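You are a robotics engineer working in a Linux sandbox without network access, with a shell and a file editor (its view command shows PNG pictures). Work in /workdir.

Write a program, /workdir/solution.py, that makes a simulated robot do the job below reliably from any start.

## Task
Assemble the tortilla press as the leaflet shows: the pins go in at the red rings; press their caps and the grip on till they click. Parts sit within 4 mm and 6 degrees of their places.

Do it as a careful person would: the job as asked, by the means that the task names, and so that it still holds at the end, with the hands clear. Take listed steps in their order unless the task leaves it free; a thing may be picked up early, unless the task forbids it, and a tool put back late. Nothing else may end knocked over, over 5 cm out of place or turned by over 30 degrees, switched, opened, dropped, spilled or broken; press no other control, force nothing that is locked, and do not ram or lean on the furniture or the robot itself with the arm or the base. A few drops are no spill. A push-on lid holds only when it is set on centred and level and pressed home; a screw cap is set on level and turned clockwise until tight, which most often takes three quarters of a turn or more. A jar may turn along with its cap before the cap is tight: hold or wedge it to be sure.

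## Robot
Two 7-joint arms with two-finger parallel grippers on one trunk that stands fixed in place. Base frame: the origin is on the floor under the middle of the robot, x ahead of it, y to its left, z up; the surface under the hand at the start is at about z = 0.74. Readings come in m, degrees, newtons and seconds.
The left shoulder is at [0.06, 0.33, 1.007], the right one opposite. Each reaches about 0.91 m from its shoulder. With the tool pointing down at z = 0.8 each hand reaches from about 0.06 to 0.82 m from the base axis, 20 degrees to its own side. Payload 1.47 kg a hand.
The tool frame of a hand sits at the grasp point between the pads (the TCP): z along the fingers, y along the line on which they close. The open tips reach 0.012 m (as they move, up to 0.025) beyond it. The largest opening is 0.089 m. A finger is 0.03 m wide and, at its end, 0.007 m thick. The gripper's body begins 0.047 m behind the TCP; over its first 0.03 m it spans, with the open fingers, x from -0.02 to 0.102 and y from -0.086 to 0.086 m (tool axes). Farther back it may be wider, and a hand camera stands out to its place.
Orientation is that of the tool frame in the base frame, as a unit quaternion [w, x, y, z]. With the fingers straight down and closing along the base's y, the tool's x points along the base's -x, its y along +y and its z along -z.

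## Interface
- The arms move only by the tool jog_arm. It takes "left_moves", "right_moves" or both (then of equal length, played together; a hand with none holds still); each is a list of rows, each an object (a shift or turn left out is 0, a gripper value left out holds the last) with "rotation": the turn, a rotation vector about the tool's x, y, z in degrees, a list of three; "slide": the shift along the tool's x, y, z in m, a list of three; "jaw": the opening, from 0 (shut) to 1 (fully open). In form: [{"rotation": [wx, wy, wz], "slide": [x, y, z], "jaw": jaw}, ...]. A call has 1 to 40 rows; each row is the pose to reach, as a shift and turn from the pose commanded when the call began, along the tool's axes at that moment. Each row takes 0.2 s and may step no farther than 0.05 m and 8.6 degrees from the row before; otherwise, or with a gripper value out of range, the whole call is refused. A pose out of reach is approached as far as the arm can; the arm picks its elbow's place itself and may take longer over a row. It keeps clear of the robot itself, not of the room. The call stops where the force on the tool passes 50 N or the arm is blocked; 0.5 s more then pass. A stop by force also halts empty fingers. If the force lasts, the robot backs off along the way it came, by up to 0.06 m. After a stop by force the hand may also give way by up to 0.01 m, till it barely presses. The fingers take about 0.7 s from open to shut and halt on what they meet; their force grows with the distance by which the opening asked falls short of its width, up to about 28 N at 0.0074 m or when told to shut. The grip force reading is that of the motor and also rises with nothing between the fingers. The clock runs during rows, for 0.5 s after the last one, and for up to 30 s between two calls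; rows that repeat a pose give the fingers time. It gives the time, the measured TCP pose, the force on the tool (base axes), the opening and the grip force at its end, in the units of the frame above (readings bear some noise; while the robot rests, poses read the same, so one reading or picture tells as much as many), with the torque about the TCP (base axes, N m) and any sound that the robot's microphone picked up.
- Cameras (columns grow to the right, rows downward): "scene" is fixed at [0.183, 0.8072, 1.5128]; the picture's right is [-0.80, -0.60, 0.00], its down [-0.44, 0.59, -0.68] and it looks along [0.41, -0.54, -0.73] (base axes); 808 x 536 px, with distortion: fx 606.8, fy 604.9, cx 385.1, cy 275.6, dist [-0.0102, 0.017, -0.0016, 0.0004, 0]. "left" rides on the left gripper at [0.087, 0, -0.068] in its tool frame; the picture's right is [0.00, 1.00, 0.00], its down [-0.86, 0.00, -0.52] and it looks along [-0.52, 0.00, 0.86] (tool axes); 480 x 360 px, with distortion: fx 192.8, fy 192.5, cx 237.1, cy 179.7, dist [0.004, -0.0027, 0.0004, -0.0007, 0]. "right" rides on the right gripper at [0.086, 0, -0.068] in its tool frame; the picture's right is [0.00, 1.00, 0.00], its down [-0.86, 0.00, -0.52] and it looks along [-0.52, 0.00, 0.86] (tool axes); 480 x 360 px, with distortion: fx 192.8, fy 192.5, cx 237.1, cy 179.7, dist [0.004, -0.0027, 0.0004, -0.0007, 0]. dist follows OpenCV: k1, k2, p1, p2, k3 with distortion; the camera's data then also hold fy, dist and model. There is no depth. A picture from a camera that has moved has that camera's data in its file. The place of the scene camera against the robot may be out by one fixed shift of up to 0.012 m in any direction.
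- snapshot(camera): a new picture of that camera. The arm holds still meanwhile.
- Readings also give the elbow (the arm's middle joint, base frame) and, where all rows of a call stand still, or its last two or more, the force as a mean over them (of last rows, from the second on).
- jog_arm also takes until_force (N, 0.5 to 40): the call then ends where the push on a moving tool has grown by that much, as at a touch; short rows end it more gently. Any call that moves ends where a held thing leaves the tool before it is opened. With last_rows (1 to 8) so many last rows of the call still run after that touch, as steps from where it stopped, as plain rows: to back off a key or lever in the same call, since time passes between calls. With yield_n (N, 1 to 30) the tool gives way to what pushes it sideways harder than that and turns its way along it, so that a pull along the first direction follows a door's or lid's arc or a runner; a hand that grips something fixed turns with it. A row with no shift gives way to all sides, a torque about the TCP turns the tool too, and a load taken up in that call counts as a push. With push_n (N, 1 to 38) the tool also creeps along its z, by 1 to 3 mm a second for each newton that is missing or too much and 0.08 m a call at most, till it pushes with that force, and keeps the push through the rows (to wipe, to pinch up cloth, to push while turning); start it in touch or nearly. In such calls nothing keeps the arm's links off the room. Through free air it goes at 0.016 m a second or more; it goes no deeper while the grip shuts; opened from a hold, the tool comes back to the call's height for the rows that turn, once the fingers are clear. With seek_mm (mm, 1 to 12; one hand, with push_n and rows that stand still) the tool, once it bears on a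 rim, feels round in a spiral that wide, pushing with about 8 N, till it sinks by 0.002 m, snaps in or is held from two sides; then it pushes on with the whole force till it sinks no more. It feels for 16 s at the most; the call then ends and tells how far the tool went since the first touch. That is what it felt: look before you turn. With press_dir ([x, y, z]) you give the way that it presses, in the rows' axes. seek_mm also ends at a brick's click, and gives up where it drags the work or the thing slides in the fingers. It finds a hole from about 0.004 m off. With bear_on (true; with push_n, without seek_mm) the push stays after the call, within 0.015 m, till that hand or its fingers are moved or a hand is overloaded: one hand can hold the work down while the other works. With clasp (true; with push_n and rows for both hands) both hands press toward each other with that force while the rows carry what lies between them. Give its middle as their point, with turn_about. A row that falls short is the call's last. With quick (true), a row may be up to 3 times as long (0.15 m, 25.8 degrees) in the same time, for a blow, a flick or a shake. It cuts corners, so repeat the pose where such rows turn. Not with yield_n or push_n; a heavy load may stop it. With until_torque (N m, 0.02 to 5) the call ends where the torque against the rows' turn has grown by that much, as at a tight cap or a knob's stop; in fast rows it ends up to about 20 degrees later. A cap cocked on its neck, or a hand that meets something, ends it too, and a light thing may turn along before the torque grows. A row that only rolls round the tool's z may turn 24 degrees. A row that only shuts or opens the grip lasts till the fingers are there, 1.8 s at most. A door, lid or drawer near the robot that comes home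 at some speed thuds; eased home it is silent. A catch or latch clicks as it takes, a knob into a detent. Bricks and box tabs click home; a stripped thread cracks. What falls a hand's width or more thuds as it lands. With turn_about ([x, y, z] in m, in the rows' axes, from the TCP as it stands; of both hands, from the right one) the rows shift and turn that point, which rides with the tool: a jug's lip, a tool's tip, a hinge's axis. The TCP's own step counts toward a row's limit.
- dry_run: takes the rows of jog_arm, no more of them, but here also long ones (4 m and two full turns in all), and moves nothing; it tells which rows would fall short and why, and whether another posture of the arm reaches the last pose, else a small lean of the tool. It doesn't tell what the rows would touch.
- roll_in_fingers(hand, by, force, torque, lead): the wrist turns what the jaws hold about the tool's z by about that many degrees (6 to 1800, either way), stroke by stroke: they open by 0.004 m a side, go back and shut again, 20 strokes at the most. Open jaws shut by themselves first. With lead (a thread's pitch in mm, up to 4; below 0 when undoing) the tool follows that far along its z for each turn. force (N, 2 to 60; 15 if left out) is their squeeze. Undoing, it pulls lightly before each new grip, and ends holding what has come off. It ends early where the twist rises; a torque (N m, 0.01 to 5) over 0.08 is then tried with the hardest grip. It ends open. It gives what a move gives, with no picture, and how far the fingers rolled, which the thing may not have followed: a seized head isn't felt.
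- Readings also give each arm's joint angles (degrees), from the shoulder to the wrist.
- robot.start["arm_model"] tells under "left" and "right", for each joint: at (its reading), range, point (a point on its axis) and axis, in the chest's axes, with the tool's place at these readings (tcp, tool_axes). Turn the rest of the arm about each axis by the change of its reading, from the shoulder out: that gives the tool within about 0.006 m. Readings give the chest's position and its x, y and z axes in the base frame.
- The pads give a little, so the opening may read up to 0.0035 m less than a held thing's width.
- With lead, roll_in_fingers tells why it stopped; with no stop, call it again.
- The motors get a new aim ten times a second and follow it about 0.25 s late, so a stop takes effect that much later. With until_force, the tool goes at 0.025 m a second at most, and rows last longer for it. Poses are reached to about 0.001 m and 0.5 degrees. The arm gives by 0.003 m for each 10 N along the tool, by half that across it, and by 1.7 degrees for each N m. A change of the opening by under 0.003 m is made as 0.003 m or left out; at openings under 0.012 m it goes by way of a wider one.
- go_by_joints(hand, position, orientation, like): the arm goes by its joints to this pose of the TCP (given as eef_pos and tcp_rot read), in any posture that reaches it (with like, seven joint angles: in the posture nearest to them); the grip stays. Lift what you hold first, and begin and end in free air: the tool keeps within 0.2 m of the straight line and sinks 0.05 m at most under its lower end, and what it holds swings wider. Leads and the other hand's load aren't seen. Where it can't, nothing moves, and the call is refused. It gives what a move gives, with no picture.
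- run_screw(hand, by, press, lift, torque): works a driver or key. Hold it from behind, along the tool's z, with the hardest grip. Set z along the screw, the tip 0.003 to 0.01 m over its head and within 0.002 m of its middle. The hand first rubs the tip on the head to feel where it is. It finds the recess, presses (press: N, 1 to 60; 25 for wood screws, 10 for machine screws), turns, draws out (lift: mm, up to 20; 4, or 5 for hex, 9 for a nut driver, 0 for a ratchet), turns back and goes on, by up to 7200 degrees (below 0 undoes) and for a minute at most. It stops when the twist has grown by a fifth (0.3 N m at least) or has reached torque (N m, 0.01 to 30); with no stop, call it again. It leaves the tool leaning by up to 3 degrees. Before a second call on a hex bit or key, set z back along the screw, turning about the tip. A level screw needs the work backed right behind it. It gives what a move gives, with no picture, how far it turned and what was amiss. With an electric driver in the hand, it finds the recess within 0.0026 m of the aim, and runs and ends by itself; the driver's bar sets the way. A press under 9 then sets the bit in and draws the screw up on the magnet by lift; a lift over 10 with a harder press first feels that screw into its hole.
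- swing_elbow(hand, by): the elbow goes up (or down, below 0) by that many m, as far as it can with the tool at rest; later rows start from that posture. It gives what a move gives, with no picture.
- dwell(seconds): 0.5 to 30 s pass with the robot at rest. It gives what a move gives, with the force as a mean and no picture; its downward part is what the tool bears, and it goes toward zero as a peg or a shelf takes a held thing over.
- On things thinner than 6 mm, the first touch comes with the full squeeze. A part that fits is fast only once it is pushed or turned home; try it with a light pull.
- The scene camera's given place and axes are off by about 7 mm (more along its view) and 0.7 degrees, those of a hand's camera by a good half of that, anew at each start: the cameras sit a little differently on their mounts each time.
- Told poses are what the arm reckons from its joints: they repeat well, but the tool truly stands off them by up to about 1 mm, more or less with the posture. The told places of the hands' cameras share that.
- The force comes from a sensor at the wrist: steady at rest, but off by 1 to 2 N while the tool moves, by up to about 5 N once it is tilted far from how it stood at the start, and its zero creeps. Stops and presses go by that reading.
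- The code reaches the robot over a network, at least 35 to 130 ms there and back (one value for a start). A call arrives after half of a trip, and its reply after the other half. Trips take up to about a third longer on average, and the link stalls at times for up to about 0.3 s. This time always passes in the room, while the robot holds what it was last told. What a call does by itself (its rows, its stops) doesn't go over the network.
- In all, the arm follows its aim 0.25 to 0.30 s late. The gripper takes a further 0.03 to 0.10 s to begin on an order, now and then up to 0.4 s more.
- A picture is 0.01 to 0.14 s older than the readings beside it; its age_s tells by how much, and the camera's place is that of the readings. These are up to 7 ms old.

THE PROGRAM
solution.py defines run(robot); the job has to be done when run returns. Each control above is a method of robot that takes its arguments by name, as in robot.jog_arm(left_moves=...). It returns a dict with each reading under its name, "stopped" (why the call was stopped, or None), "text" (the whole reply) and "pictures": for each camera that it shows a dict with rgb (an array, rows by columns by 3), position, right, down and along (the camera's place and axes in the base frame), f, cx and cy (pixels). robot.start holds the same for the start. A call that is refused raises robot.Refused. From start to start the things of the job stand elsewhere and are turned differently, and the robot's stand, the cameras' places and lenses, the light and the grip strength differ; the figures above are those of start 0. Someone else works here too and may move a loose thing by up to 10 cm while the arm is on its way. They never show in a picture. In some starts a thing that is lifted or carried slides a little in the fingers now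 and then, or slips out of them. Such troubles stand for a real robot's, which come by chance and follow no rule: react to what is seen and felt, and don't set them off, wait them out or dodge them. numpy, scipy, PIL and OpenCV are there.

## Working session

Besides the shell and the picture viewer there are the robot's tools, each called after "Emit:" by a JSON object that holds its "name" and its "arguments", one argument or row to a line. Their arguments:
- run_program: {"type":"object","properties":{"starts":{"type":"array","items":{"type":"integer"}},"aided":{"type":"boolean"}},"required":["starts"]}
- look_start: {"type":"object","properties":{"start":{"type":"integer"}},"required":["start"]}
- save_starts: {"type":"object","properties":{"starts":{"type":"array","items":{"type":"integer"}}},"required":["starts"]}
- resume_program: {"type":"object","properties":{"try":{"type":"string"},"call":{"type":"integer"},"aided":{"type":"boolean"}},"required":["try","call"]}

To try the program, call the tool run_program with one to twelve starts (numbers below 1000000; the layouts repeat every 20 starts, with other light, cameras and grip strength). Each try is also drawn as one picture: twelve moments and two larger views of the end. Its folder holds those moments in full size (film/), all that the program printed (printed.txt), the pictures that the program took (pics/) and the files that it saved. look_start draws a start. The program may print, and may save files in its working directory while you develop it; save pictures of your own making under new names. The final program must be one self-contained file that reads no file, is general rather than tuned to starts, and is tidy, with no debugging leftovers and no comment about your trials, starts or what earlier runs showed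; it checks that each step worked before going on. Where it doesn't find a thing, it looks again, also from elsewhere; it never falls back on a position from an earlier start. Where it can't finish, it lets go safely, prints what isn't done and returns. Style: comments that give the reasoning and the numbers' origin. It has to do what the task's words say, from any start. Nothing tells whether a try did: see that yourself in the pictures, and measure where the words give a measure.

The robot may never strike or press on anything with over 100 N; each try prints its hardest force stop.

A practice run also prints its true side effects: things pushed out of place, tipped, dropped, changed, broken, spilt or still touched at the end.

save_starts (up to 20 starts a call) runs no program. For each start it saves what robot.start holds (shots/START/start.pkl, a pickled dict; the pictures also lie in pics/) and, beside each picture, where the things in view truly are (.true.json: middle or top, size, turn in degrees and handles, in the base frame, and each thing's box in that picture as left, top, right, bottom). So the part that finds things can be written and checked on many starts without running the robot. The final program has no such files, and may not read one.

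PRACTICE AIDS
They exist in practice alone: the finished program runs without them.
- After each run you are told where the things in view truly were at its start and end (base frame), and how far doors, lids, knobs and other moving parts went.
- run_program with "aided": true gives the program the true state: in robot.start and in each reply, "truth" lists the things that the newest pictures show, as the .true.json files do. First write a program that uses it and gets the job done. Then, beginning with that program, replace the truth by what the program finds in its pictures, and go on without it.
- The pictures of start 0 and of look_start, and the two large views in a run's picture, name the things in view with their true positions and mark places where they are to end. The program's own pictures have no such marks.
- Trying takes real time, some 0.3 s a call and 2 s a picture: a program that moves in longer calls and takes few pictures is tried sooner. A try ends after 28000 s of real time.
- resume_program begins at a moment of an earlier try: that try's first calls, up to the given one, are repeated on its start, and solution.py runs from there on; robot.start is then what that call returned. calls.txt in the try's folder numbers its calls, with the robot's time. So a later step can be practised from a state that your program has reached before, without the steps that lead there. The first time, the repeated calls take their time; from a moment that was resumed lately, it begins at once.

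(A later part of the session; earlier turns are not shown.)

```bash
cd /workdir; cat exp/dims.py; cat exp/col2.py; cat tmp/mont.py
```

```text
import sys,pickle; sys.path.insert(0,'exp')
from vis0 import *
def base(d):
    S=[box((-d['w'],d['w']),(-d['l'],d['l']),(d['b'],d['h']))]; C=[]
    for sg,top,hz,n in((1,d['ts'],d['hs'],'s'),(-1,d['tt'],d['ht'],'t')):
        y=(sg*d['y0'+n],sg*d['y1'+n])
        for k in(1,-1):
            S.append(box((k*d['xi'],k*d['xo']),y,(d['bp'],top)))
            C+=[((k*d['xo'],sg*d['hy'+n],hz),(k,0,0),d['hd']),((k*d['xi'],sg*d['hy'+n],hz),(-k,0,0),d['hd'])]
        S.append(box((-d['xi'],d['xi']),y,(d['bp'],d['c'+n])))
        C.append(((d['xo'],sg*d['hy'+n],hz),(1,0,0),d['ring']))
    return S,C
def lid(d):
    return [box((-d['w'],d['w']),(-d['l'],d['l']),(0,d['h'])),box((-d['r'],d['r']),(d['r0'],d['l']),(d['h'],d['top'])),box((-d['r'],d['r']),(d['t0'],d['t1']),(d['tz'],d['top']))],[((k*d['r'],d['hy'],d['hz']),(k,0,0),d['hd']) for k in(1,-1)]
def lever(d):
    return [box((-d['w'],d['w']),(-d['l'],d['l']),(0,d['h'])),rod([(d['l'],d['pd']),(d['pc'],d['pd']),(d['pl'],d['pt'])],axis=1,at=(0,0,d['pz']))],[((k*d['w'],d['hy'],d['hz']),(k,0,0),d['hd']) for k in(1,-1)]
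def pin(d): return [rod([(-d['l'],d['d']),(d['l'],d['d'])],8),rod([(d['l'],d['sd']),(d['sc'],d['sd']),(d['sl'],d['st'])])],[]
def cap(d): return [rod([(-d['l'],d['d']),(d['l'],d['d'])],8)],[((d['l'],0,0),(1,0,0),d['hd'])]
def rest(d): return [box((k*d['xi'],k*d['xo']),(-d['w'],d['w']),(0,d['h'])) for k in(1,-1)],[]
def reach_(w): return 12+np.sqrt(55**2-(w/2-9)**2)-42.04
def fing(d,w=88.9):
    z=reach_(w)+d['dz']; y=w/2+d['dy']
    return [box((-d['x'],d['x']),(k*y,k*(y+d['t'])),(z,z-38)) for k in(1,-1)],[]
def mask(w):
    z=reach_(w); y=w/2
    return Shape([v for k in(1,-1) for v in(box((-18,18),(k*(y-2),k*(y+9)),(z+2,z-44)),box((-14,14),(k*y,k*(y+14)),(z-10,z-44)),np.vstack([box((-19,19),(k*(y-1),k*(y+19)),(z-38,z-70)),box((-19,19),(k*(y+60),),(z-55,z-75))]))],step=1)
D=dict(base=dict(w=95,l=95,h=29,b=4,bp=4,ts=74,tt=111,hs=54,ht=91,y0s=97,y1s=137,y0t=97,y1t=137,xi=19.5,xo=41.5,hys=117,hyt=117,hd=11,cs=27,ct=27,ring=33),
 lid=dict(w=95,l=95,h=17,r=18,r0=-85,top=46,t0=96,t1=135,tz=5,hy=117,hz=24,hd=11),
 lever=dict(w=18,l=97,h=28,pd=12,pc=121,pl=126,pt=8,pz=14,hy=-79,hz=14,hd=11),
 pin=dict(l=8,d=21,sd=9,sc=103,sl=108,st=6),cap=dict(l=10,d=21,hd=10),grip=dict(l=35,d=25,hd=15),rest=dict(xi=23,xo=30,w=42,h=21),fing=dict(x=16,t=6.5,dz=0,dy=0))
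F=dict(base=base,lid=lid,lever=lever,pin=pin,cap=cap,grip=cap,rest=rest,fing=fing)
def lidT(c,yaw): return frame((*c,0.74),yaw)@frame((0,-0.02,0))
def tp(r,h):
    w,x,y,z=r[h+'_tcp_rot']; T=np.eye(4); T[:3,:3]=Rotation.from_quat([x,y,z,w]).as_matrix(); T[:3,3]=r[h+'_eef_pos']; return T
if sys.argv[1]=='0':
  items=[['base',frame((0.634,0.201,0.74),-89)],['lid',lidT((0.585,0.478),-24)],['lever',frame((0.732-0.014,0.071,0.74),-90)],
  ['pin',frame((0.436,-0.091,0.7605),86)@frame((-0.05,0,0))],['pin',frame((0.49,-0.095,0.7605),86)@frame((-0.05,0,0))],
  ['cap',frame((0.556,-0.019,0.7505),30-90)],['cap',frame((0.538,-0.118,0.7505),-23-90)],['grip',frame((0.673,0.001,0.7525),-65-90)],['rest',frame((0.463,-0.088,0.74),-94)]]
  L=pickle.load(open('runs/003_start0/log.pkl','rb'))['log']; idx=list(range(17))+list(range(27,43)); out='d3'
else:
  items=[['base',frame((0.639,0.146,0.74),-86)],['lid',lidT((0.626,0.448),146)],['lever',frame((0.625,-0.001,0.74),-86)@frame((0,-0.014,0))],
  ['pin',frame((0.528,-0.168,0.7605),76)@frame((-0.05,0,0))],['pin',frame((0.58,-0.181,0.7605),76)@frame((-0.05,0,0))],
  ['cap',frame((0.583,-0.093,0.7505),19-90)],['cap',frame((0.726,-0.171,0.7505),4-90)],['grip',frame((0.766,-0.111,0.7525),-84-90)],['rest',frame((0.556,-0.17,0.74),-104)]]
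  L=pickle.load(open('runs/004_start6/log.pkl','rb'))['log']; idx=list(range(17)); out='d4'
mount={'left':np.eye(4),'right':np.eye(4)}
views=[View(L[i]['pic'],L[i]['cam'],mount,width=L[i]['r'][L[i]['cam']+'_width']*1000) for i in idx]
for v in views: v.tool=v.told@inv(CAM); v.mask=mask(v.width)
for c in mount:
    vs=[v for v in views if v.cam==c and v.width>88]
    if vs: x=finger_cal(vs); print('fingers',c,(x[0]*1000).round(2),x[1:]); mount[c][:3,3]=x[0]
keys=[(n,k) for n in D for k in D[n]]; D0={n:dict(D[n]) for n in D}
nI,nV=len(items),len(views); oM=6*nI; oV=oM+12; oD=oV+3*nV; N=oD+len(keys)
for it,reach in enumerate([5,4,3,3,3,2,2,2,2,1.5,1.5,1.5]):
    sh={n:Shape(*F[n](D[n]),step=0.004 if n in('base','lid','lever') else 0.0025) for n in D}
    dP={}
    for n,k in keys:
        d=dict(D[n]); d[k]+=0.01; s2=Shape(*F[n](d),counts=sh[n].counts); dP[n,k]=(s2.p-sh[n].p)/1e-5
    A=np.zeros((N,N)); b=np.zeros(N); res=[]
    for vi,v in enumerate(views):
        C=v.pose
        for ii,(n,T) in enumerate(items):
            i=visible(v,sh[n],T,[(sh[m],U) for j,(m,U) in enumerate(items) if j!=ii ]+[(v.mask,frame(v.shift)@v.tool)])
            if len(i)<6: continue
            P=carry(T,sh[n].p[i]); u,nn,off,st=measure(v,P,sh[n].t[i]@T[:3,:3].T,reach,(sh[n].id[i]==1)&(n=='pin'))
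            g=np.stack([((v.pix(P+e*1e-5)-u)*nn).sum(1)/1e-5 for e in np.eye(3)],1)
            J=np.zeros((len(i),N)); gl=g@T[:3,:3]; J[:,6*ii:6*ii+3]=gl; J[:,6*ii+3:6*ii+6]=np.cross(sh[n].p[i],gl)
            gc=g@C[:3,:3]; o=oM+6*(v.cam=='right'); J[:,o:o+3]=-gc; J[:,o+3:o+6]=-np.cross(carry(inv(C),P),gc); J[:,oV+3*vi:oV+3*vi+3]=-g
            for j,(m,k) in enumerate(keys):
                if m==n: J[:,oD+j]=(dP[m,k][i]*gl).sum(1)
            w=np.clip((st-3)/10,0,1)/(1+(off/(0.3*reach))**2)**2*np.minimum(1,sh[n].len[i]*v.f[0]/np.linalg.norm(P-C[:3,3],axis=1)/3)/0.4**2
            A+=J.T@(J*w[:,None]); b+=J.T@(w*off); res+=list(off[st>8])
    pr=np.zeros(N); x0=np.zeros(N)
    for ii,(n,T) in enumerate(items): pr[6*ii:6*ii+6]=1/np.array([.01,.01,1e-6 if n!='pin' else .002,1e-5,1e-5,.1])**2
    for k,c in enumerate(mount): pr[oM+6*k:oM+6*k+6]=1/np.array([.004]*3+[.007]*3)**2; x0[oM+6*k:oM+6*k+6]=untwist(mount[c])
    pr[oV:oD]=1/(0.00002 if it<5 else 0.0002)**2; x0[oV:oD]=np.concatenate([v.shift for v in views]); pr[oD:]=1/(0.003 if it>2 else 0.00005)**2
    x=np.linalg.solve(A+np.diag(pr),b-pr*x0)
    for ii in range(nI): items[ii][1]=items[ii][1]@twist(x[6*ii:6*ii+6])
    for k,c in enumerate(mount): mount[c]=mount[c]@twist(x[oM+6*k:oM+6*k+6])
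    for vi,v in enumerate(views): v.shift+=x[oV+3*vi:oV+3*vi+3]
    for j,(m,k) in enumerate(keys): D[m][k]+=x[oD+j]*1000
    print(reach,len(res),np.median(np.abs(res)))
for n in D: print(n,{k:round(float(v),2) for k,v in D[n].items()})
for n,T in items: print(n,T[:3,3].round(4),Rotation.from_matrix(T[:3,:3]).as_euler('ZYX',degrees=True).round(2))
for c in mount: x=untwist(mount[c]); print(c,(x[:3]*1000).round(2),np.degrees(x[3:]).round(2))
print((np.array([v.shift for v in views])*1000).round(1).tolist())
for vi,v in enumerate(views):
    im=cv2.resize(v.rgb[...,::-1],None,fx=4,fy=4,interpolation=cv2.INTER_CUBIC)
    for ii,(n,T) in enumerate(items):
        i=visible(v,sh[n],T,[(sh[m],U) for j,(m,U) in enumerate(items) if j!=ii ]+[(v.mask,frame(v.shift)@v.tool)])
        if len(i):
            for u in v.pix(carry(T,sh[n].p[i])): cv2.circle(im,tuple(((u+.5)*4-.5).round().astype(int)),1,(255,255,0),-1)
    cv2.imwrite(f'tmp/{out}/o{idx[vi]}.png',im)
pickle.dump((mount,items,D),open(f'tmp/dims{out}.pkl','wb'))

for c in mount:
    vs=[v for v in views if v.cam==c and v.width>88]
    if not vs: continue
    d=dict(D['fing'])
    for reach in (5,4,3,2,2,1.5,1.5):
        sh=Shape(*fing(d),step=0.002); A=np.eye(4)*1e-3; b=np.zeros(4)
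        for v in vs:
            T=frame(v.shift)@v.tool; i=visible(v,sh,T,[]); e=carry(inv(T),v.pose[:3,3]); dd=e-sh.p[i]
            i=i[(((dd*sh.n1[i]).sum(1)>0)!=((dd*sh.n2[i]).sum(1)>0))&(sh.p[i,2]>np.where(np.abs(sh.p[i,1])>0.048,0.003,-0.022))]
            P=carry(T,sh.p[i]); u,nn,off,st=measure(v,P,sh.t[i]@T[:3,:3].T,reach)
            J=np.stack([((v.pix(carry(T,Shape(*fing({**d,k:d[k]+.01}),counts=sh.counts).p[i]))-u)*nn).sum(1)/.01 for k in d],1); w=(st>12)/(1+(off/(.3*reach))**2)**2
            A+=J.T@(J*w[:,None]); b+=J.T@(w*off)
        for k,x in zip(d,np.linalg.solve(A,b)): d[k]+=x
    print(c,{k:round(float(x),2) for k,x in d.items()})
import sys,pickle,json; sys.path.insert(0,'exp')
from vis0 import *
S={k:[] for k in('table','lid','lever','base','grip','cap','steel','leaf')}; refs=[]
rng=np.random.default_rng(0)
for i in range(20):
    s=pickle.load(open(f'shots/{i}/start.pkl','rb')); th={}
    for c in('scene','left','right'):
        for t in json.load(open(f'shots/{i}/pics/000_{c}.true.json'))['things']: th[t['name'],tuple(t['centre'])]=t
    for c in('left','right'):
        m={c:np.eye(4)}; v=View(s['pictures'][c],c,m); m[c][:3,3]=finger_cal([v])[0]
        im=cv2.GaussianBlur(v.rgb.astype(np.float32),(0,0),0.8); L=np.log(im+8); F=np.dstack([L[...,0]-L[...,1],L[...,1]-L[...,2],L[...,1]])
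        def get(P):
            u=v.pix(P); k=(u>3).all(1)&(u[:,0]<476)&((u[:,1]<205)|((u[:,1]<315)&(np.abs(u[:,0]-237)<55))); u=u[k].round().astype(int); return F[u[:,1],u[:,0]]
        f=get(np.c_[rng.uniform(.45,.75,3000),rng.uniform(-.2,.55,3000),np.full(3000,.74)]); k=(f[:,0]>.1)&(f[:,0]<.35)&(f[:,1]>.15)&(f[:,1]<.5); ref=np.median(f[k],0); refs.append(ref)
        P=np.c_[rng.uniform(.46,.72,3000),rng.uniform(-.2,.55,3000),np.full(3000,.74)]
        for (n,p),t in th.items(): P=P[np.hypot(*(P[:,:2]-p[:2]).T)>max(t['size'])*.62+.04]
        S['table'].append(get(P)-ref)
        for (n,p),t in th.items():
            T=frame(p,t['yaw']); U=lambda a,b,z: carry(T,np.c_[rng.uniform(-a,a,100),rng.uniform(-b,b,100),np.full(100,z)])
            if n=='press lid': S['lid'].append(get(U(.08,.06,-.006))-ref)
            if n=='press lever': S['lever'].append(get(U(.01,.07,.012))-ref)
            if n=='press base': S['base'].append(get(U(.08,.08,-.027))-ref)
            if n=='lever grip': S['grip'].append(get(U(.005,.025,.003))-ref)
            if n=='end cap': S['cap'].append(get(U(.004,.004,.002))-ref)
            if n=='hinge pin': S['steel'].append(get(carry(frame((0,0,0)),U(.03,.0015,0)))-ref)
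            if 'leaflet' in n and i<20 and c=='left': pass
    for (n,p),t in th.items():
        if 'leaflet' in n: print(i,t['centre'],t['size'],t['yaw'])
np.set_printoptions(precision=2,suppress=True,linewidth=150)
print('ref',np.min(refs,0),np.max(refs,0))
for k,v in S.items():
    if v: f=np.vstack(v); print(k,len(f)); print(np.percentile(f,[1,5,25,50,75,95,99],axis=0).T)
img=np.full((700,900,3),255,np.uint8)
for k,col in dict(table=(0,160,0),lid=(0,160,255),lever=(255,0,255),base=(0,0,120),grip=(0,0,255),cap=(0,0,0),steel=(255,100,0)).items():
    f=np.vstack(S[k]); f=f[rng.choice(len(f),2500)]
    for a,b,_ in f: cv2.circle(img,(int(250+a*600),int(350-b*800)),1,col,-1)
cv2.imwrite('tmp/a.png',img)
import sys,cv2,numpy as np
# usage: mont.py out scale cols files...
out,sc,cols=sys.argv[1],float(sys.argv[2]),int(sys.argv[3])
ims=[]
for f in sys.argv[4:]:
    crop=None
    if '@' in f: f,c=f.split('@'); crop=[int(x) for x in c.split(',')]
    im=cv2.imread(f)
    if crop: im=im[crop[1]:crop[3],crop[0]:crop[2]]
    ims.append(cv2.resize(im,None,fx=sc,fy=sc,interpolation=cv2.INTER_CUBIC if sc>1 else cv2.INTER_AREA))
h=max(i.shape[0] for i in ims); w=max(i.shape[1] for i in ims)
ims=[cv2.copyMakeBorder(i,0,h-i.shape[0],0,w-i.shape[1],0) for i in ims]
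while len(ims)%cols: ims.append(np.zeros_like(ims[0]))
cv2.imwrite(out,np.vstack([np.hstack(ims[j:j+cols]) for j in range(0,len(ims),cols)]))
```

View /workdir/start0/pics/000_scene.png

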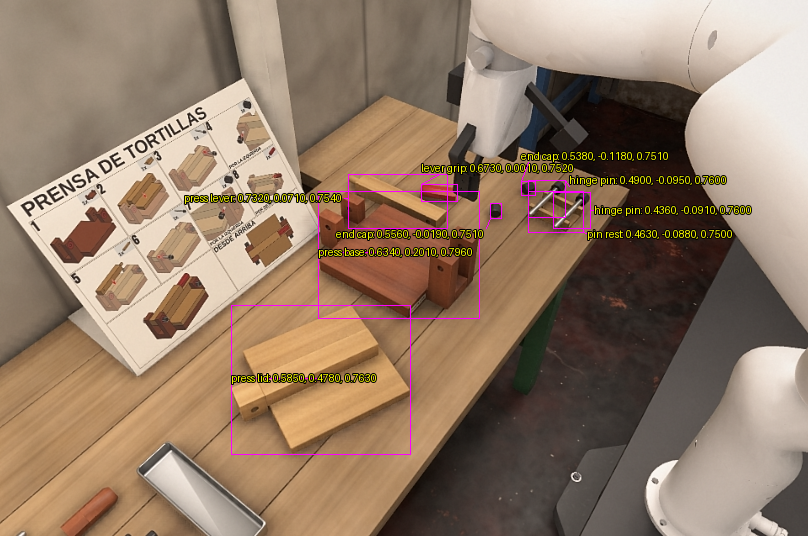

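View /workdir/tmp/m0.png

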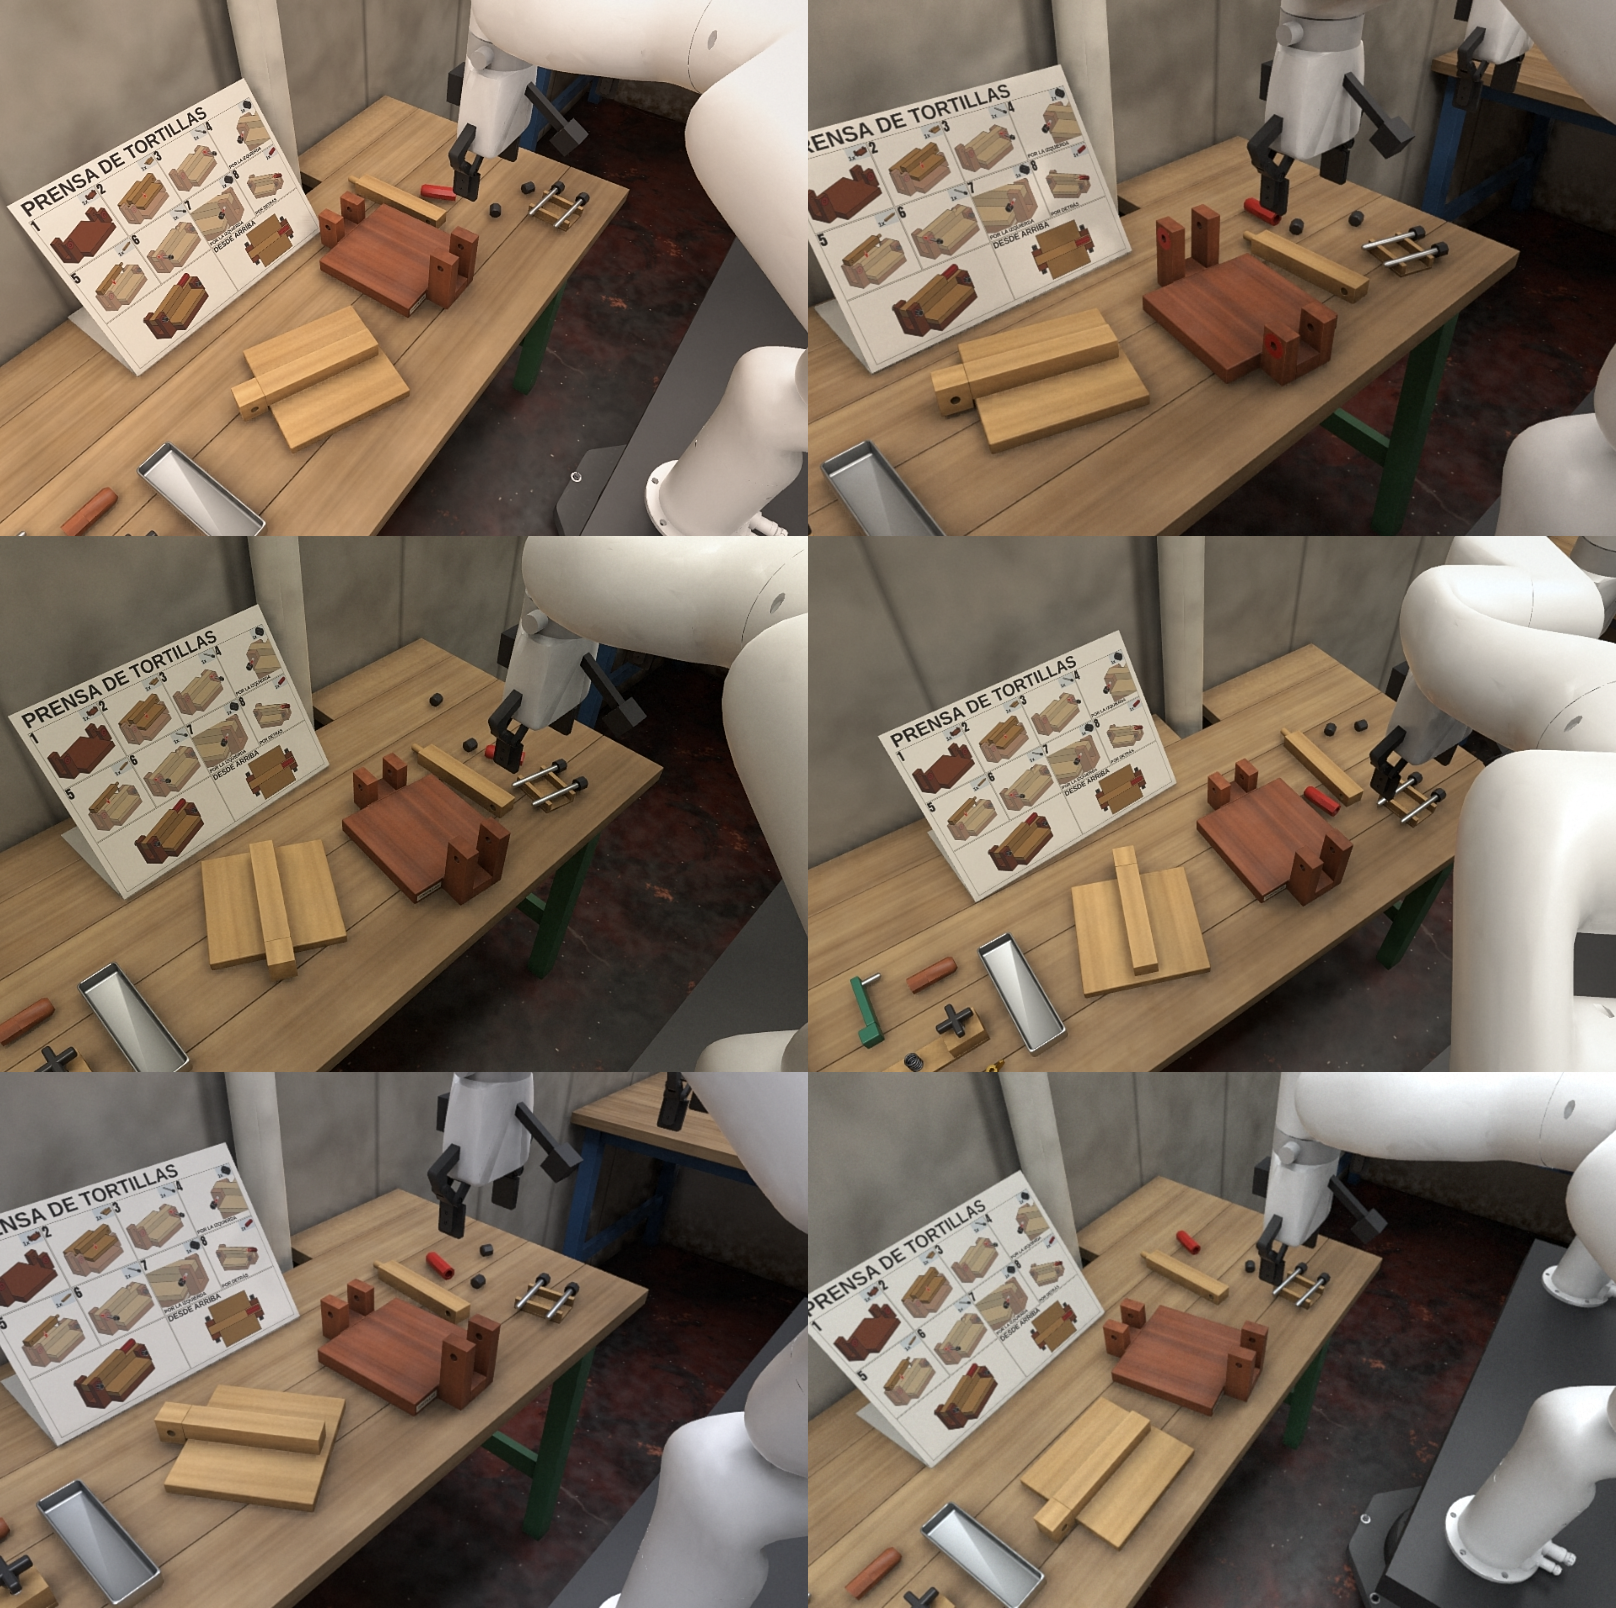

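```bash
cd /workdir; python -c "
import pickle,json,numpy as np
s=pickle.load(open('shots/0/start.pkl','rb'))
print(s['arm_model']); print(s['text'][:1500])
print(json.load(open('shots/0/pics/000_scene.true.json')))
"; ls runs/004_start6 runs/004_start6/pics | head -40; cat runs/004_start6/printed.txt | tail -30 | cut -c1-400
```

```text
{'left': {'at': [68.31, -24.01, -47.07, 116.51, -17.58, 80.78, -153.31], 'range': [[-175.0, 175.0], [-116.0, 118.0], [-175.0, 175.0], [-3.0, 181.0], [-175.0, 175.0], [-95.0, 178.0], [-175.0, 175.0]], 'point': [[0.06, 0.33, 0.0], [0.06, 0.33, 0.0], [0.0159, 0.4408, 0.2677], [0.0637, 0.4246, 0.2822], [0.3868, 0.2881, 0.3004], [0.3868, 0.2881, 0.3004], [0.4547, 0.254, 0.2035]], 'axis': [[0.0, 0.0, -1.0], [0.9292, 0.3696, 0.0], [0.1504, -0.378, -0.9135], [0.3857, 0.8732, -0.2979], [-0.8817, 0.444, 0.1597], [0.4498, 0.8931, 0.0002], [-0.0005, 0.0, 1.0]], 'slides': [False, False, False, False, False, False, False], 'tcp': [0.4548, 0.2539, 0.0537], 'tool_axes': [[-1.0, 0.0006, -0.0005], [0.0006, 1.0, 0.0], [0.0005, 0.0, -1.0]]}, 'right': {'at': [83.22, -20.03, -51.34, 121.89, -16.39, 71.65, -141.08], 'range': [[-175.0, 175.0], [-116.0, 118.0], [-175.0, 175.0], [-3.0, 181.0], [-175.0, 175.0], [-95.0, 178.0], [-175.0, 175.0]], 'point': [[0.06, -0.33, 0.0], [0.06, -0.33, 0.0], [0.0482, -0.4296, 0.2753], [0.0925, -0.4039, 0.2865], [0.3774, -0.202, 0.2493], [0.3774, -0.202, 0.2493], [0.4365, -0.1542, 0.1523]], 'axis': [[0.0, 0.0, 1.0], [-0.993, 0.118, 0.0], [-0.0404, -0.3401, 0.9395], [-0.5337, 0.8023, 0.2674], [0.7385, 0.5962, -0.3148], [-0.6283, 0.778, -0.0004], [0.0003, -0.0002, -1.0]], 'slides': [False, False, False, False, False, False, False], 'tcp': [0.4366, -0.1543, 0.0025], 'tool_axes': [[-1.0, 0.0, -0.0003], [0.0, 1.0, -0.0002], [0.0003,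 -0.0002, -1.0]]}}
time_s: 0.0
left_eef_pos: [0.4547, 0.2541, 1.0607]
left_tcp_rot: [0.0, 0.0, 1.0, 0.0]
left_force: [0.0, 0.0, 0.0]
left_torque: [0.0, 0.0, 0.0]
left_width: 0.0889
left_grasp_force: 0.1
left_joint angles: [68.3, -24.0, -47.1, 116.5, -17.6, 80.8, -153.3]
left_elbow: [0.0641, 0.425, 1.2891]
right_eef_pos: [0.4366, -0.154, 1.0094]
right_tcp_rot: [0.0, 0.0, 1.0, 0.0]
right_force: [0.0, 0.0, 0.0]
right_torque: [0.0, 0.0, 0.0]
right_width: 0.0889
right_grasp_force: 0.1
right_joint angles: [83.2, -20.0, -51.3, 121.9, -16.4, 71.6, -141.1]
right_elbow: [0.093, -0.4039, 1.294]
chest position: [0.0001, 0.0, 1.007]
chest axes: [[1.0, 0.0004, 0.0], [-0.0004, 1.0, 0.0], [0.0, 0.0, 1.0]]
{'time_s': 0.0, 'things': [{'name': 'press base', 'centre': [0.634, 0.201, 0.796], 'size': [0.19, 0.274, 0.111], 'yaw': -89.0, 'tilt': 0, 'foot_top_z': [0.74, 0.851], 'box': [318, 191, 479, 318]}, {'name': 'press lid', 'centre': [0.585, 0.478, 0.763], 'size': [0.19, 0.23, 0.047], 'yaw': -24.0, 'tilt': 0, 'foot_top_z': [0.74, 0.787], 'box': [231, 305, 410, 454]}, {'name': 'press lever', 'centre': [0.732, 0.071, 0.754], 'size': [0.036, 0.028, 0.223], 'yaw': -90.0, 'tilt': 90, 'foot_top_z': [0.74, 0.768], 'box': [348, 174, 447, 228]}, {'name': 'hinge pin', 'centre': [0.436, -0.091, 0.76], 'size': [0.021, 0.021, 0.116], 'yaw': -94.0, 'tilt': 90, 'foot_top_z': [0.749, 0.77], 'box': [553, 192, 590, 228]}, {'name': 'hinge pin', 'centre': [0.49, -0.095, 0.76], 'size': [0.021, 0.021, 0.116], 'yaw': -94.0, 'tilt': 90, 'foot_top_z': [0.749, 0.77], 'box': [528, 180, 565, 217]}, {'name': 'lever grip', 'centre': [0.673, 0.001, 0.752], 'size': [0.025, 0.025, 0.07], 'yaw': -65.0, 'tilt': 90, 'foot_top_z': [0.74, 0.765], 'box': [421, 184, 457, 201]}, {'name': 'end cap', 'centre': [0.556, -0.019, 0.751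], 'size': [0.021, 0.021, 0.02], 'yaw': 39.0, 'tilt': 90, 'foot_top_z': [0.74, 0.761], 'box': [490, 203, 501, 218]}, {'name': 'end cap', 'centre': [0.538, -0.118, 0.751], 'size': [0.021, 0.021, 0.02], 'yaw': -14.0, 'tilt': 90, 'foot_top_z': [0.74, 0.761], 'box': [521, 181, 535, 195]}, {'name': 'pin rest', 'centre': [0.463, -0.088, 0.75], 'size': [0.06, 0.084, 0.021], 'yaw': -94.0, 'tilt': 0, 'foot_top_z': [0.74, 0.761], 'box': [528, 191, 583, 232]}]}
runs/004_start6:
calls.txt
film
film.png
log.pkl
pics
printed.txt
solution.py

runs/004_start6/pics:
000_left.json
000_left.png
000_right.json
000_right.png
000_scene.json
000_scene.png
006_right.json
006_right.png
009_right.json
009_right.png
013_right.json
013_right.png
016_right.json
016_right.png
020_right.json
020_right.png
023_right.json
023_right.png
027_right.json
027_right.png
032_right.json
032_right.png
035_right.json
035_right.png
039_right.json
039_right.png
042_right.json
042_right.png
046_right.json
046_right.png
right_mean force: [-0.33, -3.15, -1.27]
right_torque: [0.03, -0.03, 0.04]
right_width: 0.0211
right_grasp_force: 27.7
right_joint angles: [11.2, 22.3, 17.7, 115.3, 27.6, 36.3, 91.7]
right_elbow: [0.2111, -0.2841, 1.259]
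chest position: [-0.0002, -0.0002, 1.007]
chest axes: [[1.0, 0.0, 0.0], [0.0, 1.0, 0.0001], [0.0, -0.0001, 1.0]]
right t 92.6 stopped in row 23 (right hand): the force on the tool changed by as much as was asked; the commanded pose now lies on the row's line, as far along as the tool got err [ 1.2 -7.3  0.9] q [22.1, 29.5, 16.6, 105.3, 23.0, 34.7, 105.0] el [0.2289, -0.245, 1.2369] F [-0.6, 1.3, -1.7] w 0.0211 28.0 []
time_s: 92.6
left_eef_pos: [0.4, 0.4498, 1.0496]
left_tcp_rot: [0.0, -0.001, 1.0, 0.0]
left_force: [0.3, -0.3, 0.6]
left_torque: [0.05, 0.05, 0.0]
left_width: 0.0888
left_grasp_force: 0.0
left_joint angles: [51.4, -43.8, -50.1, 123.7, -32.1, 88.2, -168.2]
left_elbow: [-0.0201, 0.4949, 1.2419]
right_eef_pos: [0.5212, 0.0804, 0.8428]
right_tcp_rot: [-0.148, 0.708, -0.672, -0.158]
right_force: [-0.6, 1.3, -1.7]
right_torque: [0.1, 0.04, -0.13]
right_width: 0.0211
right_grasp_force: 28.0
right_joint angles: [22.1, 29.5, 16.6, 105.3, 23.0, 34.7, 105.0]
right_elbow: [0.2289, -0.245, 1.2369]
right joints allow a turn about the tool's z of: [80.0, -330.0]
chest position: [-0.0002, -0.0001, 1.007]
chest axes: [[1.0, 0.0, 0.0], [0.0, 1.0, 0.0], [0.0, 0.0, 1.0]]
stopped in row 23 (right hand): the force on the tool changed by as much as was asked; the commanded pose now lies on the row's line, as far along as the tool got
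```

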